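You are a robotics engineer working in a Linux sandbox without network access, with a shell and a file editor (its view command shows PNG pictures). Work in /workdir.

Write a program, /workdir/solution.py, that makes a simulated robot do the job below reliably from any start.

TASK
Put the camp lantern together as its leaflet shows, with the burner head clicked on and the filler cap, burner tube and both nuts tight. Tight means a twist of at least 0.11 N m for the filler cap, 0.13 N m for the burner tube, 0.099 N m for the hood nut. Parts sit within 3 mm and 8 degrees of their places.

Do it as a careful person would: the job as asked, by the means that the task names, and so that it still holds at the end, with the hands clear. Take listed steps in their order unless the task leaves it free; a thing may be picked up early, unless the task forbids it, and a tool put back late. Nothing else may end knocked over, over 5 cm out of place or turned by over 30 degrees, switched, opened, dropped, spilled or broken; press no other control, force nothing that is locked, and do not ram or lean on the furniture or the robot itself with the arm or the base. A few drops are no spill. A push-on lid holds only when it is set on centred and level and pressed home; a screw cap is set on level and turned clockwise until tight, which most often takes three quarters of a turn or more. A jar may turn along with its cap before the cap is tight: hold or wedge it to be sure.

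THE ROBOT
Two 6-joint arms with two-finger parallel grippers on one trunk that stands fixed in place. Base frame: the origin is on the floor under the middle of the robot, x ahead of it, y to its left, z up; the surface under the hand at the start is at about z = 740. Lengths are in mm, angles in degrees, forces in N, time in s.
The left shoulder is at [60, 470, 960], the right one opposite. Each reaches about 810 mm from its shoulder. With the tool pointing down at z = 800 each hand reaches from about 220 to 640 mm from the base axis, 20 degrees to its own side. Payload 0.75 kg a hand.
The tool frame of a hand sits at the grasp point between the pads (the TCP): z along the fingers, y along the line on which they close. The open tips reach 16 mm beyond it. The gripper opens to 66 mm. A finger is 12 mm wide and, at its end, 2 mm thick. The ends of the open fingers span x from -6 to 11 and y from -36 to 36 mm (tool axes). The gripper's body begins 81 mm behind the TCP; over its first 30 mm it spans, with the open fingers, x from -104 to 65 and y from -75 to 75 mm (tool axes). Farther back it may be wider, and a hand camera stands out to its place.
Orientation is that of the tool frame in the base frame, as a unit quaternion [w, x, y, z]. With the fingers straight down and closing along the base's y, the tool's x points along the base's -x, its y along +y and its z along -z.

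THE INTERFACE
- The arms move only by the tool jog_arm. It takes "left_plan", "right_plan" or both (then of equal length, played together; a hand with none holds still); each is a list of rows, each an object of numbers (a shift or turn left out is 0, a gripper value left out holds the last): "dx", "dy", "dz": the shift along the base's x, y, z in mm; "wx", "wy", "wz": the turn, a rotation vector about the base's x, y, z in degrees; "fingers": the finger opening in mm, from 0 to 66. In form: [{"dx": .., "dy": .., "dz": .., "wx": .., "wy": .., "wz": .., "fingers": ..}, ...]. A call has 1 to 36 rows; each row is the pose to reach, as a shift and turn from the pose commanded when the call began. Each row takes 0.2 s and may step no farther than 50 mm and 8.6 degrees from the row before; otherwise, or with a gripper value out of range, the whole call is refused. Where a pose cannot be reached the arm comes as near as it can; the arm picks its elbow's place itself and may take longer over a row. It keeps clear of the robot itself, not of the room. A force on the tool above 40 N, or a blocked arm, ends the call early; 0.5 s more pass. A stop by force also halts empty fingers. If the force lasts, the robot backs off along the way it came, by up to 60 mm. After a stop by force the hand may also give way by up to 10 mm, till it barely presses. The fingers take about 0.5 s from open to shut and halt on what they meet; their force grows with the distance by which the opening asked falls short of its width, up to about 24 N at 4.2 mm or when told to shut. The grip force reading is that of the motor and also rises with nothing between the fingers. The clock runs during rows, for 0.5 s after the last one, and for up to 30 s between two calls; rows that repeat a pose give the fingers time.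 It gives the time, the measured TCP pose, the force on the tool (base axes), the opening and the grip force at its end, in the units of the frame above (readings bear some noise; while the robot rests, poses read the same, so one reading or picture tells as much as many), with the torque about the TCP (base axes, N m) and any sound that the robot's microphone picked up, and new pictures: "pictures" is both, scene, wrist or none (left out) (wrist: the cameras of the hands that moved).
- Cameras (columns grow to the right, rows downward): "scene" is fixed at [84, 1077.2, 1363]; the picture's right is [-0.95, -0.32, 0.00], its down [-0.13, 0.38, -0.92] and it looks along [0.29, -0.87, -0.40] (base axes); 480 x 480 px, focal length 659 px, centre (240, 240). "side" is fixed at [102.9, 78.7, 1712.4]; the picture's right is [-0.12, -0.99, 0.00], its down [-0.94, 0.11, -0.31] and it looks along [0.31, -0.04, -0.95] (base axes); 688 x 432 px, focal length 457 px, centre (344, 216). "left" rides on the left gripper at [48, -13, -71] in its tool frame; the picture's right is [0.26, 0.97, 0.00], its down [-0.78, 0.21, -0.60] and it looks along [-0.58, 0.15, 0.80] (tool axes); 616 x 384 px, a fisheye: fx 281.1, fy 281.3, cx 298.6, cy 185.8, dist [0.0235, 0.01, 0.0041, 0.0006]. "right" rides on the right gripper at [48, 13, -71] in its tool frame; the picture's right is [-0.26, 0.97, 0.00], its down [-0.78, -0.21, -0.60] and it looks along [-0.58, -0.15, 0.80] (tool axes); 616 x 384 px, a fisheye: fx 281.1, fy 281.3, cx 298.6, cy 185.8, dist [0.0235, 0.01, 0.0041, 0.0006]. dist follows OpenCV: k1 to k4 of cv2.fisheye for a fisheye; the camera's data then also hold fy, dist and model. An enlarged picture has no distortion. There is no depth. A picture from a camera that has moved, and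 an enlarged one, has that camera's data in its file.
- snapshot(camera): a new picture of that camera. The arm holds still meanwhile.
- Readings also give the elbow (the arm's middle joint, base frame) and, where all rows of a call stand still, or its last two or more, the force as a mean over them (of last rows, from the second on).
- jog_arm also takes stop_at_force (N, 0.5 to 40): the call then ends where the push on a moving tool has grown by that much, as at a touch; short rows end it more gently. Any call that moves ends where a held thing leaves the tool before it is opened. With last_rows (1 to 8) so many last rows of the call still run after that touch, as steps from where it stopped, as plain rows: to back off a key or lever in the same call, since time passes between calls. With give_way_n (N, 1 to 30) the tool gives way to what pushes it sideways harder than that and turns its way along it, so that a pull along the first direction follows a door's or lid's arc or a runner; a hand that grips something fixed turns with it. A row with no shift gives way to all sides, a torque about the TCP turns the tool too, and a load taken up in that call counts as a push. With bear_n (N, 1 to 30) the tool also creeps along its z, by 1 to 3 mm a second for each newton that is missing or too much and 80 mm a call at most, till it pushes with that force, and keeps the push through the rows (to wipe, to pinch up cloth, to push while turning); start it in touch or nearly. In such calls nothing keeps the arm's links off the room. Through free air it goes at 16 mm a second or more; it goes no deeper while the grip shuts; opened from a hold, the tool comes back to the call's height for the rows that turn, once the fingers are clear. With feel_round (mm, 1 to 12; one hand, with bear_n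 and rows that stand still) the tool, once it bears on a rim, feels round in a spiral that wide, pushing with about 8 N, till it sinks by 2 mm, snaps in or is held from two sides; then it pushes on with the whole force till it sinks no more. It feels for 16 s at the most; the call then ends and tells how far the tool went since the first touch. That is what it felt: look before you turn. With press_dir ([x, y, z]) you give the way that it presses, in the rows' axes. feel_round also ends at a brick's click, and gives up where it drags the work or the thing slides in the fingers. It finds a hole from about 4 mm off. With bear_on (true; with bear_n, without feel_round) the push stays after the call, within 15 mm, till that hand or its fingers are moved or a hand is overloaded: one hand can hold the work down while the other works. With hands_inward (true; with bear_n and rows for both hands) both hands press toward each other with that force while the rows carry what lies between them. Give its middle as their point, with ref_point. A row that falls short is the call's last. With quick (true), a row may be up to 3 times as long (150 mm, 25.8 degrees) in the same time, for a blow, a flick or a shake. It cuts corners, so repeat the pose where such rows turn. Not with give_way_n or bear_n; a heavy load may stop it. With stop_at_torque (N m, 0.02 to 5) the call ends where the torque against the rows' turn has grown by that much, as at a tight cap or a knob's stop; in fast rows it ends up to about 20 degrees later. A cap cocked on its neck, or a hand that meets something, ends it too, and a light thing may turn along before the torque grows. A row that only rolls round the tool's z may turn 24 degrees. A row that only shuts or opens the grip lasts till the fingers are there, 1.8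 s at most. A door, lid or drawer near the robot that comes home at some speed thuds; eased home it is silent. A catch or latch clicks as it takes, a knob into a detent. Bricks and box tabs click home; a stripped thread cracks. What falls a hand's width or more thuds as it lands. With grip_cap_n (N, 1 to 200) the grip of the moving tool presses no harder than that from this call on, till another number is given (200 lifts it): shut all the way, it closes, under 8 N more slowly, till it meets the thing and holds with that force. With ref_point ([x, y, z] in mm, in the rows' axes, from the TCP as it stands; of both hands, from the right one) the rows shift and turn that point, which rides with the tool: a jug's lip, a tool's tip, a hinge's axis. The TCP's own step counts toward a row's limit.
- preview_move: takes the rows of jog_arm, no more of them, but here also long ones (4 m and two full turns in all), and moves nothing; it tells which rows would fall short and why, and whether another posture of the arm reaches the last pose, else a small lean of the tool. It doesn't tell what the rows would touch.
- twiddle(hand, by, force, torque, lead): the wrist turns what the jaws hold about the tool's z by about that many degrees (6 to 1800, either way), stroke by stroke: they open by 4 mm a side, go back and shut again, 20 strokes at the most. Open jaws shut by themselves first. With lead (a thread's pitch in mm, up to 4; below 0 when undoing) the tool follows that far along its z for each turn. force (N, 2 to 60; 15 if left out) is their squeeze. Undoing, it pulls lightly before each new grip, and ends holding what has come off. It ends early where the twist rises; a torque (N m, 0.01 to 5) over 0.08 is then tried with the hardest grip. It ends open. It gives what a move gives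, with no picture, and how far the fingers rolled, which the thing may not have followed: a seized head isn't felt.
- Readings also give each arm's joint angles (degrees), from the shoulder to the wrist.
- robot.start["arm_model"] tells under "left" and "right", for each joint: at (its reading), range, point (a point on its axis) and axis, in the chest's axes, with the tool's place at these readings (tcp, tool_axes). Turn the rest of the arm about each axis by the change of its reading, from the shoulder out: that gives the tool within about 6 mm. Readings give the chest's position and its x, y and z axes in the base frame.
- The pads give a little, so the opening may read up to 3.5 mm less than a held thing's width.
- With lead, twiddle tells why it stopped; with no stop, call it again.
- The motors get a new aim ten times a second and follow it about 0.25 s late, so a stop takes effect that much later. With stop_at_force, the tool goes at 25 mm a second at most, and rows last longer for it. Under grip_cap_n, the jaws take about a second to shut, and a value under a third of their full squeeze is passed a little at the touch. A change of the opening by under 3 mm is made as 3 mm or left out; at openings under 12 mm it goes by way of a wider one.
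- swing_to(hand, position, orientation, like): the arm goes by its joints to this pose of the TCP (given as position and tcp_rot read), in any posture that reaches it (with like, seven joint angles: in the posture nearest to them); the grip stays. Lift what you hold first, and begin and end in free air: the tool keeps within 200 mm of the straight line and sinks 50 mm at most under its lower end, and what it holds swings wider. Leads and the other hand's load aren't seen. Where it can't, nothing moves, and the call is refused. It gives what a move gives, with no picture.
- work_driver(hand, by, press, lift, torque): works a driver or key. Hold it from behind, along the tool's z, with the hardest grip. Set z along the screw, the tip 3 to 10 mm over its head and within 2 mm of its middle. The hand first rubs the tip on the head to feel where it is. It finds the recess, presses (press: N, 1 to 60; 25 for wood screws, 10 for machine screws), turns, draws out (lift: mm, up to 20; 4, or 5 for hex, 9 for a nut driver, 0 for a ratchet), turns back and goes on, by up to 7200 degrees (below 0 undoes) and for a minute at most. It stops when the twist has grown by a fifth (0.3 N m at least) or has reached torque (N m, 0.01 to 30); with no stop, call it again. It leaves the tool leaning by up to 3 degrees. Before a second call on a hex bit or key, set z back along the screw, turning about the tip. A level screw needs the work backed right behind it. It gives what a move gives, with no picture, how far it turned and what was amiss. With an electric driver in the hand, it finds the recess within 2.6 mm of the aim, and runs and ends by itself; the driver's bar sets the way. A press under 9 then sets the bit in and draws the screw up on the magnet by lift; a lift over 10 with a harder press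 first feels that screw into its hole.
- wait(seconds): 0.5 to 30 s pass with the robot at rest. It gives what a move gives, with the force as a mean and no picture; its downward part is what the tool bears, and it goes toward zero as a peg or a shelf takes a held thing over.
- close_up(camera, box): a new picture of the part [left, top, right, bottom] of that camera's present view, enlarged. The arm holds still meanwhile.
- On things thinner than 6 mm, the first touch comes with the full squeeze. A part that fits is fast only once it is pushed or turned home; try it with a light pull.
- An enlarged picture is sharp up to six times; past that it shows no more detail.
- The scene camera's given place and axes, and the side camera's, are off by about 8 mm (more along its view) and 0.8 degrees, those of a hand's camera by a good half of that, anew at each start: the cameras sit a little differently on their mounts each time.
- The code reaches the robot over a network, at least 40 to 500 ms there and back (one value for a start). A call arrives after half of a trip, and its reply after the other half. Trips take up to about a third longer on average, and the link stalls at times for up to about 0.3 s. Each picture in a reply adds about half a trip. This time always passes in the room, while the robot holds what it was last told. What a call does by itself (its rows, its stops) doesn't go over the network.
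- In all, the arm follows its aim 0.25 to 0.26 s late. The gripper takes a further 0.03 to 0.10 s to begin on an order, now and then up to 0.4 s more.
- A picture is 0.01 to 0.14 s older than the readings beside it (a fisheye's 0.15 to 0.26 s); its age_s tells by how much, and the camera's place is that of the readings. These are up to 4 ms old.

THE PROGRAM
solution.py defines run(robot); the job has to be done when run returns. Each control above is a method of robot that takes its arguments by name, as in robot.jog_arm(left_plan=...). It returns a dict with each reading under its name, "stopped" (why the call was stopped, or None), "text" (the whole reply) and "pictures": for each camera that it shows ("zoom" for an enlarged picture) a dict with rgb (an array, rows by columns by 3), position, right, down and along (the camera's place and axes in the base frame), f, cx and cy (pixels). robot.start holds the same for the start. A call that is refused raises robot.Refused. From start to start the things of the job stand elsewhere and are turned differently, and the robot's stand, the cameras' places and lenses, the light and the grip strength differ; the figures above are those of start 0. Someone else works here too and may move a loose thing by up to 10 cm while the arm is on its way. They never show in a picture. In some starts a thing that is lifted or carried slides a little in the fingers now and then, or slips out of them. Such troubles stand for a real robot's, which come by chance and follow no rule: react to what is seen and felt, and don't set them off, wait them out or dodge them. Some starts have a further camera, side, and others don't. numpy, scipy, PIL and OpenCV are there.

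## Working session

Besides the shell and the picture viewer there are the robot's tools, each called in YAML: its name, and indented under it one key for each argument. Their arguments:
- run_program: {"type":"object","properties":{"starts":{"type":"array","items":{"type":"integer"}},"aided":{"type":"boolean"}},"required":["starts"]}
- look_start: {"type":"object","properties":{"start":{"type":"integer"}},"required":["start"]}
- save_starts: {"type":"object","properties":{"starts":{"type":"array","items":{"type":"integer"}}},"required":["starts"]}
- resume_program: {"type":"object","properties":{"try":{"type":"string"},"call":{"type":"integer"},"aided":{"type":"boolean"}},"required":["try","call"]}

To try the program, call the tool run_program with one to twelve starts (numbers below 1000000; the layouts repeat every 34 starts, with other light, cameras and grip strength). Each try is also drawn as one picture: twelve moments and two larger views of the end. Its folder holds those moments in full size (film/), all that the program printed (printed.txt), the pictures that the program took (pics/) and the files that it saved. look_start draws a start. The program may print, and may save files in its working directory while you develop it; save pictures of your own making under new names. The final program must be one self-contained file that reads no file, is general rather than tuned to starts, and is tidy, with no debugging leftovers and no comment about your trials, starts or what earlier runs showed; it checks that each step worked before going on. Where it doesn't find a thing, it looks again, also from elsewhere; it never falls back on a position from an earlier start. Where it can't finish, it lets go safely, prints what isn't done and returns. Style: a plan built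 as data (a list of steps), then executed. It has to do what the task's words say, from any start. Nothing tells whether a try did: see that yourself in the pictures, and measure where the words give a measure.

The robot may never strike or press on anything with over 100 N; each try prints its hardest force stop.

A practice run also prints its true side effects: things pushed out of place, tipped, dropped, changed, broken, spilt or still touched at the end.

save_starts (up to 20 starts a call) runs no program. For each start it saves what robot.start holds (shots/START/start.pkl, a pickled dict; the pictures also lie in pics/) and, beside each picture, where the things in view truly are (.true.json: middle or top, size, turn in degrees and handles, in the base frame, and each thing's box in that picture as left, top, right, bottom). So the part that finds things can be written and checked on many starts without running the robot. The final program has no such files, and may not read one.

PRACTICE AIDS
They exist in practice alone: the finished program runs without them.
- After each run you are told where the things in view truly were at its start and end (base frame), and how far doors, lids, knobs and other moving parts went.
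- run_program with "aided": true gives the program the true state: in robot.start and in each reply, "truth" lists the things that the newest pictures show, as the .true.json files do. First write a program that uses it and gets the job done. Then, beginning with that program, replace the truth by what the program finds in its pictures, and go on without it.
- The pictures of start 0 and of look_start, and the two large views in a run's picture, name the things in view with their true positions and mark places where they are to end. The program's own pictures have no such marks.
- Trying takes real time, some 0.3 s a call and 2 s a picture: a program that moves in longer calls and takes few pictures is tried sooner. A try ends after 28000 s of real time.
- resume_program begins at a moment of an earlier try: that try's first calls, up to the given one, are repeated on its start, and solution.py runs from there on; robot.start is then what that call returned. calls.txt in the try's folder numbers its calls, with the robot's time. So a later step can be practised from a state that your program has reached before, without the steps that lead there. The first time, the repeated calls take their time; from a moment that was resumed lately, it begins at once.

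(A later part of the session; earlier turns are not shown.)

```bash
cd /workdir; cat src/g_scene.py
```

```text
# ------------------------------------------------------- room for the hands

SWINGS = {"tank": 180, "block": 180, "frame": 90, "hood": 90}     # of the things that aren't round
LEANS = np.array([0, 10, 20, 30, 35, 40, 45, 50, 55])


@lru_cache(None)
def bulk(side, gap):
    """The hand as convex solids: two finger tips, two fingers, and its body."""
    middle = box((11.5, -9), (1, 10), (0,))
    tips = box((8.3, -2.1), (0, 2), (16.3,)) + middle
    rest = middle + box((21, -24), (6, 25), (-40,)) + box((29, -29), (6, 28), (-55, -81))
    y = -13 if side == "left" else 13
    body = [box((-32, 32), (-75, 75), (-81, -111)), box((-104, -32), (-32, 32), (-85, -140)),
            box((40, 66), (y - 14, y + 14), (-66, -111)), box((-45, 45), (-45, 45), (-111, -230))]
    return [Hull(c, plain=True) for c in both_fingers(tips, gap) + both_fingers(rest, gap) + body]


def gap_to(hull, points):
    return (points @ hull.planes[:, :3].T + hull.planes[:, 3]).max(1).min(initial=99)


class Scene:
    """Where the things are: loose, on the tank or on the block.  The hands keep in front
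    of back, as the leaflet stands behind the things."""

    def __init__(self):
        self.loose, self.built, self.last, self.back = {}, {}, {}, 600.0
        self.pegged = {name: pose(at) for name, at in ON_BLOCK.items()}

    def on(self, base, name):
        return np.eye(4) if name == base else {**self.built, **self.pegged}[name]

    def at(self, name):
        base = "tank" if name in self.built else "block" if name in self.pegged else name
        return self.loose[base] @ self.on(base, name)

    def seat(self, name):
        """The place on the tank where a part belongs."""
        part = PARTS[name]
        return (flat(self.built["frame"], 0) if part.framed else np.eye(4)) @ pose(part.seat)

    def put(self, name, at):
        if name in self.built:
            self.built[name] = inv(self.loose["tank"]) @ at
        elif name in self.pegged:
            self.pegged[name] = inv(self.loose["block"]) @ at
        else:
            self.loose[name] = at

    def remove(self, name):
        if name in self.names():
            self.last[name] = self.at(name)
        for places in self.loose, self.built, self.pegged:
            places.pop(name, None)

    def names(self, *without):
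        pegged = self.pegged if "block" in self.loose else ()
        return [name for name in [*self.loose, *self.built, *pegged] if name not in without]

    def placed(self, name):
        return Placed(shape_of(name), self.at(name))

    def points(self, *without):
        return np.vstack([apply(self.at(name), skin_of(name)) for name in self.names(*without)])

    def taken(self, point, *without):
        """Whether a known thing stands at this place."""
        return any(norm((apply(self.at(name), middle_of(name)) - point)[:2])
                   < max(LOOKS[kind_of(name)][1], 13) for name in self.names("block", *without))

    def haunts(self, name):
        """The poses at which a thing is sought first."""
        if name in self.loose or name in self.last:
            yield self.loose.get(name, self.last.get(name))
        if name in ON_BLOCK:
            yield self.at("block") @ pose(ON_BLOCK[name])

    def postures(self, name, eye, point, yaw):
        """The poses that a thing may have that is seen in line with a point of the table."""
        if name not in PARTS or name == "tank":
            return [upright(point, yaw)]
        points = [point]
        if "block" in self.loose:
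            raised = point + (eye - point) * BLOCK[2] / (eye[2] - TABLE)
            if (abs(apply(inv(self.at("block")), raised)) < np.add(BLOCK, 20)).all():
                points.append(raised)
        return [resting(name, p, yaw, tilt) for p in points for tilt in (0, *PARTS[name].tumbles)]

    def clearance(self, side, tool, gap, points, load=None):
        """How far the hand and its load keep from the points, the table and the back."""
        near = apply(inv(tool), points[norm(points - apply(tool, (0, 0, -70))) < 190])
        hulls, least = bulk(side, round(gap)) + ([load] if load else []), 40.0
        for k, hull in enumerate(hulls):
            x, _, z = apply(tool, hull.corners).T
            gap = min(gap_to(hull, near), z.min() - TABLE, (self.back + 0.5 * (z - TABLE) - x).min())
            least = min(least, gap + (9 if k < 2 else 0))
        return least


def grip_pose(name, heading, lean):
    """The tool's pose in the frame of a part that stands."""
    tool = pointing((0, 0, 0), heading, lean)
    tool[:3, 3] = -apply(tool, (3.1 * lean / 50, 0, 16.2 - 3 * lean / 50))
    tool[2, 3] += PARTS[name].tips - apply(tool, (8.1, 0, 16.2))[2]
    return tool


def side_grip(name, heading, lean, roll):
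    """The tool's pose in the frame of a part that has fallen over.  The finger tips keep
    off the table, whether the part lies on its side or stands on the end they point to."""
    part, tool = PARTS[name], pointing((0, 0, 0), heading, lean, roll)
    cos, sin = abs(tool[2, 2]), np.sin(np.radians(lean))
    depth = min(part.width / 2 - 2.5 - 5 * cos, 7) / sin
    height = length_of(name) / 2 if endwise(tool) else part.waist
    margin = 2.5 + depth * cos + 5 * sin
    if cos > 0.5:
        height = max(height, margin) if lean < 90 else min(height, length_of(name) - margin)
    tool[:3, 3] = (0, 0, height) - apply(tool, (3.1, 0, 16.2 - depth))
    return tool


def endwise(grip):
    return abs(grip[2, 1]) > 0.7


def width_of(name, grip):
    return length_of(name) if endwise(grip) else PARTS[name].width


def opening(name, grip, by=16):
    return min(width_of(name, grip) + by, 66)


def lean_of(tool):
    return 180 - tilt_of(tool)


def grips_on(name, at):
    """The grips that may be tried on a part at this pose."""
    if tilt_of(at) <= 45:
        across = PARTS[name].across
        return [grip_pose(name, heading, lean) for lean in LEANS for heading in
                (np.r_[across, np.add(across, 180)] if across else range(0, 360, 5 + 5 * (lean < 35)))]
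    if not lies(at):
        return [side_grip(name, heading, lean, roll) for heading in range(0, 360, 15)
                for lean in (130, 135, 140) for roll in (0, 180)]
    down = np.degrees(np.arctan2(-at[2, 1], -at[2, 0]))
    return ([side_grip(name, down, lean, roll)
             for lean in (40, 45, 50, 70, 90, 110, 130) for roll in (0, 180)]
            + [side_grip(name, down + aside, 90, roll) for aside in (-45, -25, 0, 25, 45)
               for roll in (-90, 90) if length_of(name) < 55])


def sort_of(name, grip):
    """What grips have in common that differ only by a turn of a round part."""
    return tuple((grip if name in SWINGS else grip[2]).round(2).flat)


def hover_of(name):
    """The height on the tank from which a part comes straight down onto its seat."""
    return max(PARTS[name].gates[0], 92 * (PARTS[name].seat[1] == 0)) + 22


def merit(scene, hand, tools, gap, points, own=None):
    """How well a hand fits at all of these poses; below 0 it does not."""
    angles = [hand.angles(tool) for tool in tools]
    room = min(hand.links.room(q) for q in angles)
    if room < 0:
        return room - 50
    clear = min(scene.clearance(hand.side, tool, gap, points) for tool in tools)
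    if own is not None:
        clear = min(clear, *(gap_to(hull, own) + 4 for hull in bulk(hand.side, round(gap))[2:]))
    if clear < 3:
        return clear - 3
    return 10 + min(clear, 16) + 0.6 * min(room, 16) - abs(angles[0][3]) / 20 - abs(angles[0][5]) / 90


def ways_to_take(scene, hand, name, lean=180):
    """(merit, grip) for the grips up to this lean that the hand can take, the best first."""
    at, points, ways = scene.at(name), scene.points(name), []
    for grip in grips_on(name, at):
        if lean_of(grip) < lean + 0.1:
            tools = [at @ grip @ pose((0, 0, -back)) for back in (0, 20, 40)]
            tools.append(pose((0, 0, 35 if name in scene.pegged else 5)) @ at @ grip)
            value = merit(scene, hand, tools, opening(name, grip), points,
                          apply(inv(grip), skin_of(name)))
            if value > 0:
                ways.append((value - 0.12 * lean_of(tools[0]) - 3 * endwise(grip), grip))
    return sorted(ways, key=lambda way: -way[0])


def best_of_each_sort(name, ways):
    firsts = {}
    for value, grip in ways:
        firsts.setdefault(sort_of(name, grip), (value, grip))
    return list(firsts.values())


def ways_to_seat(scene, hand, name, grip):
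    """(merit, pose on the tank) for the ways in which a part in this grip can be set on."""
    part, tank, points = PARTS[name], scene.at("tank"), scene.points(name)
    rises = np.linspace(0, hover_of(name) - part.seat[2], 3)
    yaws = (0, 180) if part.keyed else range(0, 360, 10)
    for yaw in np.array([-90, 90]) - yaw_of(grip) if part.thread else yaws:
        seat = scene.seat(name) @ pose(turn=(0, 0, yaw))
        tools = [pose((0, 0, z)) @ tank @ seat @ grip for z in rises]
        value = merit(scene, hand, tools, opening(name, grip, 8), points)
        if part.thread:
            value -= 2 * max(abs(hand.angles(tools[0])[5]) + part.thread.stroke - 160, 0)
        yield value, seat


def best_grip(scene, hands, name):
    """The hand, and its grip, that can both take a part and set it on; else None.
    A part that has fallen over is to be stood up first, if it can stand."""
    best, part = (0, None), PARTS[name]
    if part.stands and tilt_of(scene.at(name)) > 45:
        return None
    for hand in hands:
        for value, grip in best_of_each_sort(name, ways_to_take(scene, hand, name, part.lean)):
            seating = max(v for v, _ in ways_to_seat(scene, hand, name, grip))
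            if seating > 0 and value + seating > best[0]:
                best = value + seating, (hand, grip)
    return best[1]


# -------------------------------------------------------- a way for the tank

FRONT, LEFT = 225.0, 315.0      # nothing is put nearer to the robot, or farther left


class Floor:
    """A grid over the part of the table where the things lie."""

    def __init__(self):
        self.xy = np.stack(np.meshgrid(np.arange(250, 700, 5.0), np.arange(-290, 320, 5.0)), -1)

    def distance(self, points, shift=(0, 0)):
        """From each cell to the nearest of these points."""
        return cKDTree(points[:, :2]).query(self.xy + shift)[0] if len(points) else self.xy[..., 0]

    def tank_room(self, points, yaws):
        knobs = [self.distance(points, spin("z", yaw)[:2, 0] * -63) - 14 for yaw in yaws]
        return np.min([self.distance(points) - 59, *knobs], 0)

    def ways(self, start, toll):
        """The cost of the cheapest way to each cell, and the cell before it on that way."""
        index = np.arange(toll.size).reshape(toll.shape)[2:-2, 2:-2].ravel()
        steps = [(a, b) for a in range(-2, 3) for b in range(-2, 3) if np.gcd(a, b) == 1]
        ends = np.concatenate([index + a * toll.shape[1] + b for a, b in steps])
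        begins = np.tile(index, len(steps))
        length = np.repeat([5 * np.hypot(*step) for step in steps], len(index))
        graph = coo_matrix((length * (toll.flat[begins] + toll.flat[ends]) / 2, (begins, ends)),
                           (toll.size,) * 2)
        return csgraph.dijkstra(graph, indices=norm(self.xy - start).argmin(),
                                return_predecessors=True)


def tank_way(scene, left, right):
    """The way along which to slide the tank, its yaw at the end, and the parts in that way."""
    floor, tank, plans = Floor(), scene.at("tank"), []
    movable = scene.names("tank", "block", *ON_BLOCK)
    for yaw in (-20.0, -55.0):
        yaws = np.linspace(yaw_of(tank), yaw, 3)
        points = scene.points("tank", *movable)
        fixed, last = floor.tank_room(points, yaws[:2]), floor.tank_room(points, yaws)
        rooms = {n: floor.tank_room(apply(scene.at(n), skin_of(n)), yaws) for n in movable}
        toll = 0.3 + np.maximum(18 - fixed, 0) ** 2 / 100 + 100 * (fixed < 0)
        toll += sum(np.clip(16 - room, 0, 10) / 12 for room in rooms.values())
        cost, before = floor.ways(tank[:2, 3], toll)
        port = spin("z", yaw)[:2, 1] * PORT
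        far = np.max([norm(floor.xy + s * port - left.links.shoulder[:2]) for s in (-1, 1)], 0)
        other = norm(floor.xy - right.links.shoulder[:2])
        cost = (cost.reshape(toll.shape) + 2 * abs(yaw - yaw_of(tank))
                + 2 * np.maximum(far - 520, 0) + 40 * np.maximum(far - 555, 0)
                + 2 * np.clip(other - 570, 0, 150) + 20 * np.maximum(15 - last, 0)
                + 1000 * ((floor.xy[..., 0] < FRONT + 60) | (floor.xy[..., 1] > LEFT - 60))
                + sum(4 * np.clip(35 - room, 0, 25) for room in rooms.values())
                + sum(4 * np.maximum(125 - norm(floor.xy - scene.at(n)[:2, 3]), 0)
                      for n in ("tube", "head", "nut 1", "nut 2")))
        cells = [cost.argmin()]
        while before[cells[-1]] >= 0:
            cells.append(before[cells[-1]])
        blocking = [n for n, room in rooms.items() if room.flat[cells[0]] < 15
                    or room.flat[cells].min() < min(7, room.flat[cells[-1]] - 3)]
        plans.append((cost.min(), floor.xy.reshape(-1, 2)[cells[::-1]], yaw, blocking))
    return min(plans, key=lambda plan: plan[0])[1:]


def free_spots(scene, hands, name, way=()):
    """Places near these hands where a part can be put aside, the best first."""
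    floor, radius = Floor(), max(norm(skin_of(name)[:, :2]).max(), length_of(name) / 2)
    room = floor.distance(scene.points(name)) - radius
    if len(way):
        room = np.minimum(room, floor.distance(np.array(way)) - radius - 72)
    worth = 3 * np.minimum(room, 60) - 0.1 * norm(floor.xy - scene.at(name)[:2, 3])
    for hand in hands:
        worth -= np.maximum(abs(norm(floor.xy - hand.links.shoulder[:2]) - 430) - 40, 0)
    worth[(room < 15) | (floor.xy[..., 0] < FRONT + radius + 10)
          | (floor.xy[..., 1] > LEFT - radius)] = -np.inf
    for _ in range(8):
        k = np.unravel_index(worth.argmax(), worth.shape)
        if np.isfinite(worth[k]):
            yield np.array([*floor.xy[k], TABLE])
        worth[norm(floor.xy - floor.xy[k]) < 35] = -np.inf


def ways_to_move(scene, hand, name, spots, tilt=0):
    """(grip, new pose) for carrying a part to the spots and leaving it there at a tilt:
    at each spot the best way to stand it, or the best for each direction to lay it."""
    takes, points = best_of_each_sort(name, ways_to_take(scene, hand, name)), scene.points(name)
    takes = [take for take in takes if abs(lean_of(take[1]) - tilt) < 56][:8]
    for spot in spots if takes else ():
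        ways = []
        for yaw in range(0, 360, 20):
            for value, grip in takes:
                under = np.degrees(np.arctan2(grip[1, 2], grip[0, 2])) if tilt else 0
                at = resting(name, spot, yaw, tilt) @ pose(turn=(0, 0, -under))
                tools = [pose((0, 0, z)) @ at @ grip for z in (0, 35)]
                fits = merit(scene, hand, tools, opening(name, grip), points)
                ways += [(value + fits, yaw * (tilt > 0), grip, at)] if fits > 14 else []
        ways.sort(key=lambda way: -way[0])
        for k, (_, direction, grip, at) in enumerate(ways):
            if all(direction != way[1] for way in ways[:k]):
                yield grip, at


def nearest_first(scene, hands, name):
    return sorted(hands, key=lambda hand: norm(hand.links.shoulder - scene.at(name)[:3, 3]))


def next_move(scene, hands, name, count):
    """(hand, grip, new pose) of the first of so many moves after which a part can be
    taken to its seat; else None."""
    part, trial = PARTS[name], copy.deepcopy(scene)
    trial.remove(name)
    fallen = tilt_of(scene.at(name)) > 45
    tilt = part.tumbles[0] if fallen and count > 1 or not part.stands else 0
    for hand in nearest_first(scene, hands, name):
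        spots = free_spots(scene, {hand, hands[0]}, name)
        for grip, at in ways_to_move(scene, hand, name, spots, tilt):
            trial.put(name, at)
            if next_move(trial, hands, name, count - 1) if count > 1 else best_grip(trial, hands, name):
                return hand, grip, at
    return None
```

```bash
cd /workdir; cat src/h_job.py
```

```text
# ----------------------------------------------------- looking and carrying

# Poses of the left hand from which the table is searched; the right one mirrors them.
LOOKOUTS = [((390, 120, 980), 0, -25), ((460, 120, 980), 30, -15), ((320, 40, 980), -30, -15),
            ((460, 280, 980), -30, -15), ((390, 280, 980), -30, -30), ((470, 100, 970), -10, 25),
            ((370, 190, 980), -5, 22)]
REST = ((270, 380, 1010), -10, 0)


def mirrored(hand, point, heading, lean):
    side = 1 if hand.side == "left" else -1
    return pointing(np.multiply(point, (1, side, 1)), side * heading, lean)


def yaws_of(name, at, swing):
    """The turns through which a thing is sought; the hood's small holes need fine ones."""
    if name not in SWINGS and not lies(at):
        return ()
    swing = min(swing, SWINGS.get(name, 180))
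    return np.arange(-90, 90, 3) if name == "hood" else np.arange(-swing, swing + 1, 10)


class Bench:
    """The two hands at the table: what they see, and how they fetch things."""

    def __init__(self, robot):
        self.robot, self.scene, self.tries = robot, Scene(), 0
        self.left, self.right = self.hands = [Hand(robot, side) for side in ("left", "right")]

    def group(self, name):
        """A thing and the parts that ride on it."""
        scene = self.scene
        riders = {"tank": scene.built, "block": scene.pegged}.get(name, ())
        return [name, *riders]

    def close_view(self, hand, name, points, margin):
        view = hand.zoom(np.vstack([points + s * margin * a for s in (-1, 1) for a in np.eye(3)[:2]]))
        return view.by_blueness() if name == "globe" else view

    def look(self, hand, name, search=12.0, guesses=(), swing=0, unsure=None):
        """Measures a thing in an enlarged picture, near to where it was or to one of some
        guesses; tells whether it is there."""
        scene, names, middle = self.scene, self.group(name), middle_of(name)
        poses, others = guesses or [scene.at(name)], scene.names(*names)
        solids = [Placed(shape_of(n), scene.on(name, n), lines=n == name or n not in ("globe", unsure))
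                  for n in names]
        hiders, skin = [scene.placed(n) for n in others] + hand.load(), Placed(solids).skin()[::3]
        view = self.close_view(hand, name, np.vstack([apply(at, skin) for at in poses]), search + 3)
        found = max((hand.measure(view, solids, at, search, hiders, middle, yaws_of(name, at, swing))
                     for at in poses), key=lambda f: f.share * (f.count >= 40) - tilt_of(f.guess) / 4000)
        self.note(name, view, solids, hiders, found)
        faint = name == "globe" or name in scene.pegged or len(names) > 4 and name == "tank"
        if found.count < 40 or found.share < (0.4 if faint else 0.6 if guesses else 0.5):
            return False
        if guesses and name != "block" and scene.taken(apply(found.at, middle), *names):
            return False
        scene.put(name, hand.learn(found))
        return True

    def note(self, *a):
        pass

    def spot(self, hand, view, name):
        """Seeks a thing at its likeliest places in a wide picture; tells whether it is found."""
        scene = self.scene
        members = ({n: at[:3, 3] for n, at in scene.pegged.items()} if name == "block"
                   else {name: np.zeros(3)})
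        known = [apply(scene.at(n), skin_of(n)) for n in scene.names("block", *self.group(name))]
        places = [[at] for at in scene.haunts(name)]
        places += [scene.postures(name, view.eye, *place) for place in candidates(view, members, known)]
        return any(view.shows(apply(guesses[0], skin_of(name)[::5])) > 0.75
                   and self.look(hand, name, 25, guesses, swing=180) for guesses in places)

    def find(self, names):
        """Searches the table for some things, from one place after the other."""
        first = max(self.tries - 1, 0)
        for lookout, hand in itertools.product(LOOKOUTS[first:] + LOOKOUTS[:first], self.hands):
            if names or not hand.measured:
                self.travel(hand, mirrored(hand, *lookout))
                if not hand.holds:
                    hand.grip(66)
                    if not hand.measured:
                        hand.find_fingers()
                view = hand.snapshot()
                names = [name for name in names if not self.spot(hand, view, name)]
        if names:
            raise Trouble("cannot find the " + ", ".join(names))
        self.scene.back = max(self.scene.back, self.scene.points()[:, 0].max() + 15)

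    def travel(self, hand, target):
        """Takes a hand to a pose, with the other one out of its way."""
        for other in self.hands:
            if other is not hand:
                self.rest(other)
        hand.resting = False
        self.fly(hand, target)

    def rest(self, hand):
        if not hand.resting:
            self.fly(hand, mirrored(hand, *REST))
            hand.resting = True

    def fly(self, hand, target):
        """Takes a hand up, over what is in its way, and down to a pose."""
        here, scene = hand.tool, self.scene
        points = scene.points() if scene.names() else np.zeros((0, 3))
        load = Hull(apply(hand.held, skin_of(hand.holds)), True) if hand.holds else None

        def clear(q):
            return scene.clearance(hand.side, hand.links.pose(q + hand.offsets), hand.gap, points, load)

        def column(tool, top):
            return [hand.raised(tool, z)
                    for z in np.linspace(tool[2, 3], top, int(max(top - tool[2, 3], 0) / 22) + 2)]

        ways = []
        for top in min(here[2, 3], target[2, 3]) + np.arange(0, 260, 20):
            up, down = column(here, top), column(target, top)[::-1]
            count = int(max(norm(change(hand.links.pose(up[-1]), hand.links.pose(down[0]))[:3]) / 25,
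                            abs(up[-1] - down[0]).max() / 6.5)) + 2
            over = list(np.linspace(up[-1], down[0], count))
            least = min(map(clear, over))
            ways.append((min(least, 22) - top / 1000, up + over[1:-1] + down))
            if least > 22 or least > min(map(clear, (hand.q, down[-1]))) - 1.5 and count < 4:
                break
        hand.follow(max(ways, key=lambda way: way[0])[1])

    def survey(self):
        self.find([name for name in ("tank", "block", "hood", "frame", "collar", "mantle", "globe")
                   if name not in self.scene.loose])

    def see_again(self, hand, name, search):
        """Measures a thing that is about to be taken."""
        scene = self.scene
        if name in scene.built:
            return self.see_again(hand, "tank", search)
        if name in scene.pegged and self.look(hand, "block", search):
            search = 5
        if not (self.look(hand, name, search, swing=10) or self.look(hand, name, 30, swing=60)):
            raise Lost(name)

    def reach_for(self, hand, name, grip):
        """Brings the open fingers round a thing, by sight."""
        scene = self.scene
        hand.grip(opening(name, grip))
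        hover, planned = grip @ pose((0, 0, -38)), scene.at(name)
        above = pose((0, 0, max(TABLE + 135 - apply(planned @ hover, TIPS)[2], 0)))
        self.travel(hand, hand.links.pose(hand.raised(above @ planned @ hover, 0) + hand.offsets))
        self.see_again(hand, name, 20)
        self.travel(hand, scene.at(name) @ hover)
        for _ in range(3):
            self.see_again(hand, name, 8)
            shift, turn = hand.error(scene.at(name) @ hover)
            if norm(shift) < 7 and norm(turn) < 3:
                break
            hand.line(scene.at(name) @ hover)
        target = scene.at(name) @ grip
        if norm(change(planned @ grip, target)[:3]) > 25:
            raise Trouble(f"the {name} has moved")
        hand.line(target @ pose((0, 0, -18)), 8)
        hand.alight(target, TIPS, 0.9)

    def close_on(self, hand, name, grip):
        hand.grip(0, grip_cap_n=PARTS[name].squeeze)
        if abs(hand.gap - width_of(name, grip)) > 4:
            raise Trouble(f"the fingers closed to {hand.gap:.0f} mm on the {name}")

    def take(self, hand, name, grip):
        scene = self.scene
        self.reach_for(hand, name, grip)
        self.close_on(hand, name, grip)
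        hand.holds, hand.held = name, inv(hand.tool) @ scene.at(name)
        hand.held[1, 3] -= apply(hand.held @ grip, TIPS)[1]
        height = 46 if name == "plunger" else 24
        scene.remove(name)
        self.lift(hand, height, 6)
        self.see_load(hand)

    def lift(self, hand, height, pace):
        tool = hand.tool
        hand.follow([hand.raised(tool, tool[2, 3] + z)
                     for z in np.linspace(0, height, int(height / pace) + 2)[1:]])

    def see_load(self, hand):
        """Measures how the part lies in the fingers; it may have slid or swung in them."""
        name, keyed = hand.holds, PARTS[hand.holds].keyed
        view = self.close_view(hand, name, apply(hand.tool @ hand.held, skin_of(name)), 10)
        axes, pads = np.kron(np.eye(2), view.tool[:3, :3]), apply(inv(hand.held), TIPS)

        def fitted(swing, doubt, search, yaws=()):
            guess = changed(view.tool @ hand.held, swing * axes[:, 4], pads)
            return fit(view, shape_of(name), guess, axes @ doubt @ axes.T, search, (), pads, yaws)

        fast = fitted(0, spread(1.2, 0.4, 1.2, 1.5, 2, 3 if keyed else 1), 4)
        slid = max((fitted(swing, spread(5, 0.5, 5, 2, 10, 8 if keyed else 1), 12,
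                           range(-15, 16, 3) if keyed else ()) for swing in (-6, 0, 6)),
                   key=lambda f: f.share)
        found = slid if slid.share > max(fast.share + 0.03, 0.45) else fast
        self.note("held " + name, view, shape_of(name), [], found)
        if found.share < PARTS[name].share:
            raise Trouble(f"cannot see the {name} in the fingers")
        hand.held = inv(view.tool) @ found.at

    def height(self, hand):
        """Of the held part's foot over the table."""
        return (hand.tool @ hand.held)[2, 3] - TABLE

    def lower(self, hand, place, height):
        """One step of the held part's foot toward a point; gives the height that it is at."""
        hand.steer(hand.held[:3, 3], np.array([*place, TABLE + height]))
        return self.height(hand)

    def sink(self, hand, place, until):
        """Lowers the held part's foot to a height; tells whether nothing stood in the way."""
        goal = height = self.height(hand)
        while height > until and height - goal < 4.8:
            goal = min(goal, height + 1) - 1.3
            height = self.lower(hand, place, goal)
        return height <= until

    def put_down(self, hand, at):
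        """Leaves the held part at a pose."""
        name = hand.holds
        self.travel(hand, pose((0, 0, 30)) @ at @ inv(hand.held))
        self.see_load(hand)
        hand.line(pose((0, 0, 8)) @ at @ inv(hand.held), 5)
        self.sink(hand, at[:2, 3], at[2, 3] - TABLE - 10)
        self.scene.put(name, settled(hand.tool @ hand.held, at, middle_of(name)))
        self.let_go(hand)
        self.see_again(hand, name, 8)

    def move(self, name, hand, grip, at):
        self.take(hand, name, grip)
        self.put_down(hand, at)

    def put_aside(self, name, way):
        """Takes a part out of the tank's way."""
        scene = self.scene
        for hand in nearest_first(scene, self.hands, name):
            for grip, at in ways_to_move(scene, hand, name, free_spots(scene, [hand], name, way)):
                return self.move(name, hand, grip, at)
        raise Trouble(f"no room to put the {name} aside")

    def bring_near(self, name):
        """Moves a part, and stands it up if it has fallen over, till a hand can take it
        in a grip that also sets it on; gives that hand and grip."""
        scene = self.scene
        for _ in range(4):
            choice = best_grip(scene, self.hands, name)
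            if choice:
                return choice
            move = next_move(scene, self.hands, name, 1) or next_move(scene, self.hands, name, 2)
            if not move:
                break
            self.move(name, *move)
        raise Trouble(f"no hand can take the {name} to its seat")

    def slide_tank(self):
        """Slides the tank by its post to where the hands can work on it from above."""
        scene = self.scene
        way, yaw, blocking = tank_way(scene, *self.hands)
        for name in blocking:
            self.put_aside(name, way)
        for _ in range(10):
            at = scene.at("tank")
            way = way[norm(way - at[:2, 3]).argmin():]
            if norm(way[-1] - at[:2, 3]) < 9 and abs(wrap(yaw - yaw_of(at))) < 10:
                return
            self.slide(way, yaw)
        raise Trouble("the tank does not slide to its place")

    def slide(self, way, yaw):
        """One pull, as far along the way as one grip allows."""
        scene, best = self.scene, (-1, None)
        at, points = scene.at("tank"), scene.points("tank")
        length = np.r_[0, np.cumsum(norm(np.diff(way, axis=0)))]
        stops = np.linspace(0, length[-1], int(length[-1] / 20) + 3)
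        for hand in self.hands:
            for value, grip in ways_to_take(scene, hand, "tank"):
                tools = [upright([*(np.interp(s, length, c) for c in way.T), TABLE],
                                 yaw_of(at) + t * wrap(yaw - yaw_of(at))) @ grip
                         for s, t in zip(stops, np.linspace(0, 1, len(stops)))]
                fits = np.cumprod([merit(scene, hand, [tool], 16, points) > 17 for tool in tools])
                value += 30 * fits.mean()
                if fits.sum() > 1 and value > best[0]:
                    best = value, (hand, grip, tools[1:min(fits.sum(), 9)])
        if best[1] is None:
            raise Trouble("no hand can slide the tank")
        hand, grip, tools = best[1]
        self.reach_for(hand, "tank", grip)
        self.close_on(hand, "tank", grip)
        hand.follow([hand.angles(tool) for tool in tools], loaded=True)
        scene.put("tank", flat(hand.tool @ inv(grip)))
        self.let_go(hand)
        if not self.look(hand, "tank", 15, swing=20):
            raise Lost("tank")

    def let_go(self, hand, by=17):
        hand.grip(min(hand.gap + by, 66))
        hand.holds = None
        self.lift(hand, 40, 8)
```

```bash
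cd /workdir; cat src/i_build.py; cat dev/debug.py dev/t_drop.py dev/sum.sh
```

```text
# ------------------------------------------------------ putting it together

# Offsets at which a part that stands on a rim is tried, in turn.
SEEK = [radius * spin("z", 360 * k / count)[:2, 0]
        for radius, count in ((0, 1), (1.2, 6), (2.3, 8)) for k in range(count)]


class Assembly(Bench):
    """The steps of the job.  Each goes on from the state that it finds."""

    def __init__(self, robot):
        super().__init__(robot)
        self.rehearsed = None

    def holder(self, name):
        return next((hand for hand in self.hands if hand.holds == name), None)

    def place_of(self, name):
        return (self.scene.at("tank") @ self.scene.seat(name))[:2, 3]

    def fetch(self, name):
        """Takes a part in a grip in which it can be set on."""
        if self.holder(name) or name in self.scene.built:
            return
        hand, grip = self.bring_near(name)
        if PARTS[name].blinds:
            self.rehearse(hand, name, grip)
        self.take(hand, name, grip)

    def best_seat(self, hand, name, grip):
        return max(ways_to_seat(self.scene, hand, name, grip), key=lambda way: way[0])[1]

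    def over(self, seat, height):
        """The pose of a part whose foot is at a height over its seat on the tank."""
        return self.scene.at("tank") @ pose((0, 0, height - seat[2, 3])) @ seat

    def rehearse(self, hand, name, grip):
        """Measures the rods with the empty hand, from where it will hold a part over them."""
        seat = self.best_seat(hand, name, grip)
        hand.grip(opening(name, grip))
        for height in hover_of(name) + 20, PARTS[name].gates[0] + 8:
            self.travel(hand, self.over(seat, height) @ grip)
            self.see_again(hand, "tank", 15)
        self.see_rods(hand)
        self.rehearsed = hand.offsets, hand.doubt, hand.learnt_at

    def see_rods(self, hand):
        found = self.see_seat(hand, "frame")
        if found.share > 0.5:
            top = apply(found.at, (0, 0, length_of("frame")))
            self.scene.built["frame"] = upright((*top[:2], PARTS["frame"].seat[2]), yaw_of(found.at))

    def feed(self, hand, name, gate):
        """Lowers the held part through a narrow place, feeling round if it stands on the rim."""
        place, through = self.place_of(name), gate - PARTS[name].depth
        if self.sink(hand, place, through):
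            return True
        return any(self.lower(hand, place + offset, gate - 5.5) <= through
                   for offset in np.repeat(SEEK, 2, 0))

    def set_on(self, name):
        """Brings the held part over its seat and down onto it."""
        scene, part, hand = self.scene, PARTS[name], self.holder(name)
        if name in scene.built:
            return
        if part.blinds:
            hand.offsets, hand.doubt, hand.learnt_at = self.rehearsed
        seat = self.best_seat(hand, name, inv(hand.held))
        askew = pose(turn=(0, 0, part.keyed * (0, 2.5, -2.5)[self.tries % 3]))

        def tool(height):
            return self.over(seat, height) @ askew @ inv(hand.held)

        self.travel(hand, tool(hover_of(name)))
        if not part.blinds:
            self.see_again(hand, "tank", 12)
        hand.snapped = False
        for gate in part.gates:
            self.see_load(hand)
            hand.line(tool(gate + 11), 6)
            if not part.blinds:
                self.look(hand, "tank", 3)
            hand.line(tool(gate + 5), 3)
            if not self.feed(hand, name, gate) and not part.clicks:
                raise Trouble(f"the {name} does not go in")
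        rest = seat[2, 3] + (part.thread.travel if part.thread else 0)
        if self.height(hand) > rest + 12:
            hand.line(tool(rest + 5), 3, loaded=True)
        self.sink(hand, self.place_of(name), rest - 3)
        if part.clicks:
            self.click(hand, name)
        self.see_load(hand)
        if self.height(hand) > rest + 4.5 or tilt_of(hand.tool @ hand.held) > 6:
            raise Trouble(f"the {name} does not go down")
        scene.built[name] = pose((0, 0, rest - seat[2, 3])) @ seat

    def click(self, hand, name):
        """Presses the held part down, harder and harder, till it is heard to snap home."""
        for force in (12, 16, 20, 24, 28, 32):
            if not hand.snapped:
                self.lower(hand, self.place_of(name), self.height(hand) - force / hand.STIFFNESS)
        if not hand.snapped:
            raise Trouble(f"the {name} does not click on")

    def turning_hand(self, name):
        """The hand that holds a part on the tank; it takes hold of it if none does."""
        if not self.holder(name):
            scene, grip = self.scene, grip_pose(name, 0, 0)
            _, seat, hand = max(((*way, hand) for hand in self.hands
                                 for way in ways_to_seat(scene, hand, name, grip)),
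                                key=lambda way: way[0])
            scene.built[name] = pose((0, 0, scene.built[name][2, 3] - seat[2, 3])) @ seat
            self.reach_for(hand, name, grip)
            hand.holds, hand.held = name, inv(grip)
        return self.holder(name)

    def regrip(self, hand, name, heading, by_sight):
        """Opens the fingers, turns them back to a heading and takes hold of the part again."""
        scene, grip = self.scene, grip_pose(name, heading, 0)

        def target():
            return upright(scene.at(name)[:3, 3], yaw_of(scene.at("tank"))) @ grip

        hand.grip(opening(name, grip, 10))
        hand.holds = None
        hand.roll(hand.angles(target())[5] - hand.q[5])
        if by_sight:
            self.see_again(hand, "tank", 6)
        hand.alight(target(), TIPS)
        self.close_on(hand, name, grip)
        hand.holds, hand.held = name, inv(hand.tool) @ scene.at(name)

    def screw(self, name, short=None):
        """Turns a part that is set on till it is tight, or so many degrees short of its seat:
        in long strokes at first, and then in short steps, with the tank pressed down, till it
        has resisted for several of them."""
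        scene, part, hand = self.scene, PARTS[name], self.turning_hand(name)
        thread, pitch = part.thread, part.thread.travel / part.thread.turn
        first = 90 * np.sign(yaw_of(inv(scene.at("tank")) @ hand.tool)) + thread.stroke
        left, unseen, room, excess = (scene.built[name][2, 3] - part.seat[2]) / pitch, np.inf, 0, 0
        while excess < 0.18 and (short is None or left > short + 1):
            if left < -thread.turn / 3:
                raise Trouble(f"the {name} does not get tight")
            if room < 5:
                by_sight = unseen > 80 or excess > 0
                self.regrip(hand, name, first, by_sight)
                unseen, room = 0 if by_sight else unseen, 2 * thread.stroke
            step = min(5 if excess > 0.01 else max(left - (short or 70), 12), room)
            hand.roll(step, 5 if step < 13 else 1)
            excess = max(excess + np.clip(hand.twist() - thread.tight - 0.01, -0.01, 0.07), 0)
            left, unseen, room = left - step, unseen + step, room - step
            scene.built[name][2, 3] = part.seat[2] + max(left, 0) * pitch
            self.trace(hand, name, thread.turn - left)
        if short is None:
            scene.built[name] = scene.seat(name)

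    def run_down(self, name):
        """Turns a nut down to the hood; a single tight nut would lever the hood up."""
        self.screw(name, short=50)

    def trace(self, *a):
        pass

    def see_tank_without(self, hand, name):
        """Measures the tank by all that is on it but one part."""
        if not (self.look(hand, "tank", 8, swing=10, unsure=name)
                or self.look(hand, "tank", 30, swing=60, unsure=name)):
            raise Lost("tank")

    def see_seat(self, hand, name):
        """Measures how a part sits on the tank; gives the fit of its pose there."""
        scene = self.scene
        view = self.close_view(hand, name, apply(scene.at(name), skin_of(name)), 9)
        others = [scene.placed(n) for n in scene.names(name)]
        doubt = spread(0.6, 0.6, 4, 1.5, 1.5, 2 if PARTS[name].keyed else 0.1)
        found = fit(view, shape_of(name), scene.at(name), doubt, 6, others, middle_of(name))
        self.note("seat " + name, view, shape_of(name), others, found)
        found.at = inv(scene.at("tank")) @ found.at
        return found

    def check(self, name):
        """Lets go of a part and makes sure by sight that it sits where it belongs.
        One that does not is left to be screwed farther down, or to be taken again."""
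        scene, part, hand = self.scene, PARTS[name], self.holder(name)
        if hand:
            self.let_go(hand, 9)
        else:
            hand = min(self.hands, key=lambda h: h.resting)
        self.see_tank_without(hand, name)
        found = self.see_seat(hand, name)
        off = found.at[:3, 3] - scene.seat(name)[:3, 3]
        if found.share < part.share:
            raise Trouble(f"cannot see the {name} in its place")
        if norm(off[:2]) > 2.8 or abs(off[2]) > 2 or tilt_of(found.at) > 5:
            if part.thread:
                scene.built[name][2, 3] += max(off[2], 0)
            elif not part.clicks:
                scene.remove(name)
                scene.put(name, scene.at("tank") @ found.at)
            raise Trouble(f"the {name} does not sit in its place")
        if part.keyed:
            scene.built[name] = flat(found.at, part.seat[2])
        if name == "tube":
            self.see_tank_without(hand, "frame")
            self.see_rods(hand)

    def get_free(self):
        """Takes the hands up, away from the work; they keep only what is loose."""
        for hand in self.hands:
            if not hand.resting:
                if hand.holds in self.scene.built or hand.gap < 8:
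                    hand.holds = None
                if not hand.holds:
                    hand.grip(min(hand.gap + 10, 66))
                self.lift(hand, 40, 8)

    def recover(self, trouble):
        """Gets the hands free again and finds what is lost or has been dropped."""
        scene = self.scene
        self.get_free()
        if isinstance(trouble, Lost):
            name = trouble.args[0]
            base = [name] if name == "tank" else ["block"] if name in scene.pegged else []
            if name != "tank":
                scene.remove(name)
            self.find(base)
        self.find([name for name in scene.last if name not in scene.names() and not self.holder(name)])

    def put_back(self):
        """Leaves a part that is still held where it was taken from."""
        self.get_free()
        for hand in self.hands:
            if hand.holds:
                self.put_down(hand, self.scene.last[hand.holds])

    def withdraw(self):
        for hand in self.hands:
            self.rest(hand)


# ---------------------------------------------------------------- the plan

PUT_ON = (Assembly.fetch, Assembly.set_on, Assembly.check)
SCREW_ON = (Assembly.fetch, Assembly.set_on, Assembly.screw, Assembly.check)
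RUN_DOWN = (Assembly.fetch, Assembly.set_on, Assembly.run_down, Assembly.check)
TIGHTEN = (Assembly.screw, Assembly.check)

# What each step does, its actions, and the thing that they are done to.
PLAN = [
    ("find the parts", (Assembly.survey,)),
    ("slide the tank within reach", (Assembly.slide_tank,)),
    ("screw on the filler cap", SCREW_ON, "cap"),
    ("put in the pump plunger", PUT_ON, "plunger"),
    ("put on the collar", PUT_ON, "collar"),
    ("put on the frame", PUT_ON, "frame"),
    ("screw on the burner tube", SCREW_ON, "tube"),
    ("click on the burner head", PUT_ON, "head"),
    ("put on the mantle", PUT_ON, "mantle"),
    ("put on the globe", PUT_ON, "globe"),
    ("put on the hood", PUT_ON, "hood"),
    ("run down the first nut", RUN_DOWN, "nut 1"),
    ("screw on the second nut", SCREW_ON, "nut 2"),
    ("tighten the first nut", TIGHTEN, "nut 1"),
    ("tighten the second nut", TIGHTEN, "nut 2"),
    ("take the hands away", (Assembly.withdraw,)),
]
GIVE_UP = [("put the part back", (Assembly.put_back,)), PLAN[-1]]


def carry_out(job, title, actions, *thing):
    """Does one step, with up to five more tries; tells whether it is done."""
    trouble = None
    for job.tries in range(6):
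        try:
            if trouble:
                job.recover(trouble)
            for action in actions:
                action(job, *thing)
            return True
        except (Trouble, job.robot.Refused) as error:
            trouble = error
            print(f"{title}: {error}")
    return False


def run(robot):
    job = Assembly(robot)
    for k, step in enumerate(PLAN):
        if not carry_out(job, *step):
            print("Not done: " + "; ".join(title for title, *_ in PLAN[k:]))
            for rest in GIVE_UP:
                carry_out(job, *rest)
            return


# ---- dev only
import pickle as _pk, time as _tm, traceback as _tb
np.set_printoptions(suppress=True,linewidth=220,precision=2)
_LOG=open('out.txt','w'); _N=[0,0,0.0]; _FITS=[]
def log(*a): print(f'[{_N[0]} {_N[2]:.0f}s]',*a,file=_LOG,flush=True)
class Rec:
    def __init__(s,r): s.r=r; s.start=r.start; s.Refused=r.Refused
    def __getattr__(s,n):
        def f(**k):
            _N[0]+=1
            try: out=getattr(s.r,n)(**k)
            except s.Refused as e: log('REFUSED',n,e); raise
            _N[2]=out.get('time',_N[2])
            if out.get('stopped'): log('stopped',n,out['stopped'])
            if 'heard' in (out.get('text') or ''): log('SOUND',[l for l in out['text'].split('\n') if 'heard' in l],[k for k in out if not k.startswith(('left','right','chest'))])
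            open('replies.txt','a').write(f"--- {_N[0]} {n} { {a:(b if not a.endswith('plan') else len(b)) for a,b in k.items()} }\n{out.get('text')}\n")
            return out
        return f
def keep(tag,view,**k):
    """saves a picture with its camera for offline work"""
    d=dict(tag=tag,call=_N[0],png=cv2.imencode('.png',view.rgb)[1],f=view.f,centre=view.centre,dist=view.dist,at=view.at,tool=getattr(view,'tool',None),**k)
    _pk.dump(d,open('views.pkl','ab'))
def _note(self,tag,view,solids,others,found):
    t=Placed(solids,found.at); x,_,_=view.visible_edges(t,others,7.0); im=view.rgb.copy()
    for u in view.project(x): cv2.circle(im,(int(u[0]*8),int(u[1]*8)),7,(255,0,255),-1,cv2.LINE_AA,3)
    cv2.imwrite(f"v{_N[0]:04d}_{tag.replace(' ','_')}.jpg",im[::-1,::-1,::-1])
    st=getattr(found,'step',None)
    log('look',tag,'share %.2f n %d'%(found.share,found.count),'at',found.at[:3,3],'%.1f'%yaw_of(found.at),'tilt %.0f'%tilt_of(found.at)*int(tilt_of(found.at)>9),'step',st if st is not None else '')
    keep(tag,view,found=found.at,share=found.share,gap=[h.gap for h in self.hands if norm(h.tool[:3,3]-view.tool[:3,3])<9][0],built=dict(self.scene.built),pegged=dict(self.scene.pegged),hands=[(h.q,h.offsets,h.holds,h.held) for h in self.hands])
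Bench.note=_note
def _wrap(cls,name,after=None):
    old=getattr(cls,name)
    def f(self,*a,**k):
        r=old(self,*a,**k); after(self,r,*a,**k); return r
    setattr(cls,name,f)
_wrap(Hand,'find_fingers',lambda s,r:log('fingers',s.side,s.measured,s.mount[:3,3]))
_wrap(Hand,'learn',lambda s,r,f:log('   offsets',s.side,s.offsets,'at',r[:3,3]))
_wrap(Arm,'alight',lambda s,r,T,*a,**k:log('alight',*np.round(s.error(T,TIPS),1)))
_wrap(Hand,'grip',lambda s,r,g,**k:log('grip',g,'->',s.gap,s.reply[s.side+'_grip_force']))
_wrap(Bench,'see_load',lambda s,r,h:log('held',h.holds,apply(h.held,(0,0,PARTS[h.holds].tips)),h.held[:3,2]*57.3))
def save(job,tag):
    st=dict(scene=job.scene.__dict__,hands=[{k:v for k,v in h.__dict__.items() if k not in('robot','links','reply')}|{'links':h.links.__dict__} for h in job.hands],N=list(_N))
    _pk.dump(st,open(f'ck_{tag}.pkl','wb')); log('CHECKPOINT',tag)
def restore(cls,robot,blob):
    import base64,zlib
    st=_pk.loads(zlib.decompress(base64.b64decode(blob)));job=cls.__new__(cls);job.robot=robot;job.scene=Scene();job.scene.__dict__=st['scene'];job.hands=[]
    for d in st['hands']:
        h=Hand.__new__(Hand);h.__dict__.update(d);h.links=Links.__new__(Links);h.links.__dict__=d['links'];h.robot=robot;h.reply={};job.hands.append(h)
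    job.tries=0;job.left,job.right=job.hands;_N[:]=st['N'];return job
def state(job,h,tag=''):
    at=inv(job.scene.at('tank'))@h.tool@(h.held if h.held is not None else np.eye(4))
    log(tag,'foot',at[:3,3],'tilt',at[:2,2]*57.3,'yaw %.1f'%yaw_of(at),'F',h.force,'T',h.torque,'gap',h.gap,'lag',h.aim-h.q)
def shot(job,h,tag,r=45):
    v=h.zoom(apply(h.tool,np.array(box((-r,r),(-r,r),(16,)))*.7)); cv2.imwrite(f"v{_N[0]:04d}_{tag}.jpg",v.rgb[::-1,::-1,::-1])
def rel(job,h,tag=''):
    """pose of the load on the tank, by sight alone"""
    sc=job.scene; name=h.holds; names=job.group('tank')
    pts=np.vstack([apply(sc.at('tank'),skin_of('tank')),apply(h.tool@h.held,skin_of(name))])
    v=h.zoom(pts)
    sol=[Placed(shape_of(n),sc.on('tank',n)) for n in names]
    t=fit(v,sol,sc.at('tank'),spread(4,4,3,1,1,3),6,h.load(),(0,0,60))
    axes=np.kron(np.eye(2),v.tool[:3,:3])
    p=fit(v,shape_of(name),v.tool@h.held,axes@spread(1.2,.4,2,1.5,2,1)@axes.T,4,(),(0,0,PARTS[name].tips))
    r=inv(t.at)@p.at
    log(tag,'SIGHT foot',r[:3,3],'tilt',r[:2,2]*57.3,'shares %.2f %.2f'%(t.share,p.share),'tank moved',change(sc.at('tank'),t.at,(0,0,60)),'slip',change(h.held,inv(v.tool)@p.at)[:3])
    im=v.rgb.copy()
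    for th,o in((Placed(sol,t.at),h.load()),(Placed(shape_of(name),p.at),[])):
        for u in v.project(v.visible_edges(th,o,7.0)[0]): cv2.circle(im,(int(u[0]*8),int(u[1]*8)),7,(255,0,255),-1,cv2.LINE_AA,3)
    cv2.imwrite(f"v{_N[0]:04d}_rel.jpg",im[::-1,::-1,::-1])
    return r
def truth(job,h,*names):
    r=job.robot.snapshot(camera=h.side)
    log('TRUTH',[(t['name'][-6:],t['centre'],t.get('yaw')) for t in r.get('truth',[]) if any(n in t['name'] for n in names)])
def extra(r): log('  ',[l for l in r['text'].split('\n') if not l.startswith(('left_','right_','chest','time'))],r['stopped'])
def _lower(s,r,h,place,z):
    p=h.tool@h.held; log('   to %.1f -> %.1f'%(z,r),np.round(p[:2,3]-place,1),'tilt',np.round(p[:2,2]*57.3,1),'Fz',h.force[2])
_wrap(Bench,'lower',_lower)
_wrap(Assembly,'see_seat',lambda s,r,h,n:log('SEAT',n,r.at[:3,3]-s.scene.seat(n)[:3,3],'tilt',r.at[:2,2]*57.3,'yaw %.1f'%yaw_of(r.at),'share %.2f'%r.share))
SHORT={'cap':'er cap','nut 1':'nut','nut 2':'nut','tank':'n tank'}
def _trace(s,h,name,turned):
    log('turned %.0f twist %.2f lag %.2f Fz %.1f'%(turned,h.twist(),h.aim[5]-h.q[5],h.force[2]),'tips',apply(inv(s.scene.at('tank'))@h.tool,(0,0,16.2))-s.scene.built[name][:3,3])
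Assembly.trace=_trace
_fa=Arm.find_aim
def _find_aim(s,*a):
    t,b=s.tracked,s.aim.copy(); _fa(s,*a)
    if not t and len(a[2])==6: log('   untracked aim off',s.aim-b,'sag',s.sag)
Arm.find_aim=_find_aim
_carry=carry_out
def carry_out(job,title,actions,*thing):
    log('=========',title); save(job,('t' if 'tighten' in title else '')+(thing or (title.split()[0],))[0].replace(' ',''))
    return _carry(job,title,actions,*thing)
_rec=Assembly.recover
def _recover(s,t):
    log('TROUBLE',repr(t),'|',' < '.join(f.name for f in _tb.extract_tb(t.__traceback__)[::-1] if f.name!='f'))
    for h in s.hands:
        if not h.resting:
            log('   ',h.side,h.holds,'gap',h.gap,'at',h.tool[:3,3]); cv2.imwrite(f"v{_N[0]:04d}_trouble.jpg",h.snapshot().rgb[::-1,::-1,::-1])
    _rec(s,t)
Assembly.recover=_recover
_wrap(Bench,'move',lambda s,r,n,h,g,at:log('MOVED',n,h.side,'lean %.0f'%lean_of(g),'endwise'*int(endwise(g)),at[:2,3],'tilt %.0f'%tilt_of(at)))
_take=Bench.take
def _take2(s,h,n,g): log('take',n,h.side,'lean %.0f'%(180-tilt_of(g)),'at',s.scene.at(n)[:2,3]); _take(s,h,n,g)
Bench.take=_take2
_snap=Hand.snapshot
def _snap2(s):
    v=_snap(s); keep('wide',v,gap=s.gap,side=s.side); log('wide',s.side,s.tool[:3,3]); return v
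Hand.snapshot=_snap2
_run=run
def run(robot):
    robot=Rec(robot)
    try:
        if 'BLOB' not in globals(): return _run(robot)
        job=restore(Assembly,robot,BLOB)
        for step in PLAN[FIRST:LAST]:
            if not carry_out(job,*step): break
        job.withdraw()
    except Exception: log(_tb.format_exc()); print(_tb.format_exc()[-200:])
    finally: log('END')

# ---- dev: injected drops and their recovery
import zlib as _zl
_DROPPED=set()
def drop_once(job,name):
    if name in _DROPPED: return
    _DROPPED.add(name); rng=_RNG; sc=job.scene; hand=job.holder(name)
    src=sc.last[name][:3,3]; pts=sc.points(); load=Hull(apply(hand.held,skin_of(name)),True)
    for k in range(400):
        p=src+rng.uniform(0,.5)*(sc.at('tank')[:3,3]-src)+rng.normal(0,45,3); p[2]=src[2]+rng.uniform(45,90)
        ax=unit([*rng.normal(0,1,2),0]); ang=rng.uniform(20,55)*(name not in('hood','frame','head'))
        T=pose(p,ax*ang)@upright((0,0,0),yaw_of(hand.tool@hand.held))@inv(hand.held)
        if hand.links.room(hand.angles(T))>8 and sc.clearance(hand.side,T,hand.gap,pts,load)>15 and p[1]<270 and norm(p[:2]-sc.at('tank')[:2,3])>100: break
    job.travel(hand,T); hand.grip(min(hand.gap+14,66)); job.lift(hand,45,15); hand.grip(0)
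    r=job.robot.snapshot(camera=hand.side)
    log('DROP',name,p,[(t['centre'],t.get('tilt')) for t in r.get('truth',[]) if kind_of(name) in t['name']])
    raise Trouble('injected drop')
def park(job,name):
    hand=job.holder(name); log('RECOVERED',name)
    job.put_down(hand,job.scene.last[name])
def run(robot):
    global _RNG
    _RNG=np.random.default_rng(_zl.crc32(np.asarray(robot.start['pictures']['left']['rgb']).tobytes()))
    robot=Rec(robot)
    try:
        job=Assembly(robot); sc=job.scene
        for step in PLAN[:2]: carry_out(job,*step)
        for name in _RNG.permutation(['cap','plunger','tube','nut 1','collar','mantle','globe','head'])[:4]:
            name=str(name)
            Scene.seat=lambda s,n:pose(PARTS[n].seat)
            if not carry_out(job,'drop '+name,(Assembly.fetch,drop_once,park),name):
                log('GAVE UP',name); job.get_free(); sc.last.pop(name,None)
                for h in job.hands:
                    if h.holds: h.grip(66); h.holds=None
            if _N[2]>1100: break
        job.withdraw()
    except Exception: log(_tb.format_exc()); print(_tb.format_exc()[-300:])
    finally: log('END')
#!/bin/bash
# sum.sh RUN : one-paragraph summary of each start
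for d in /workdir/runs/$1*; do echo "## $(basename $d) $(grep -e '=====' $d/out.txt | tail -1 | sed 's/=========//') | $(tail -1 $d/out.txt)"; grep -e TROUBLE -e Error -e REFUSED -e MOVED -e 'SOUND' $d/out.txt | grep -v 'heard: snap' | sed 's/  */ /g; s/\[ /[/g; s/ \]/]/g; s/; the commanded pose is now the measured one//; s/< carry_out//; s/^\[\([0-9]*\) [0-9]*s\]/\1/; s/TROUBLE //' | cut -c1-${2:-150} | head -${3:-8}; done
```

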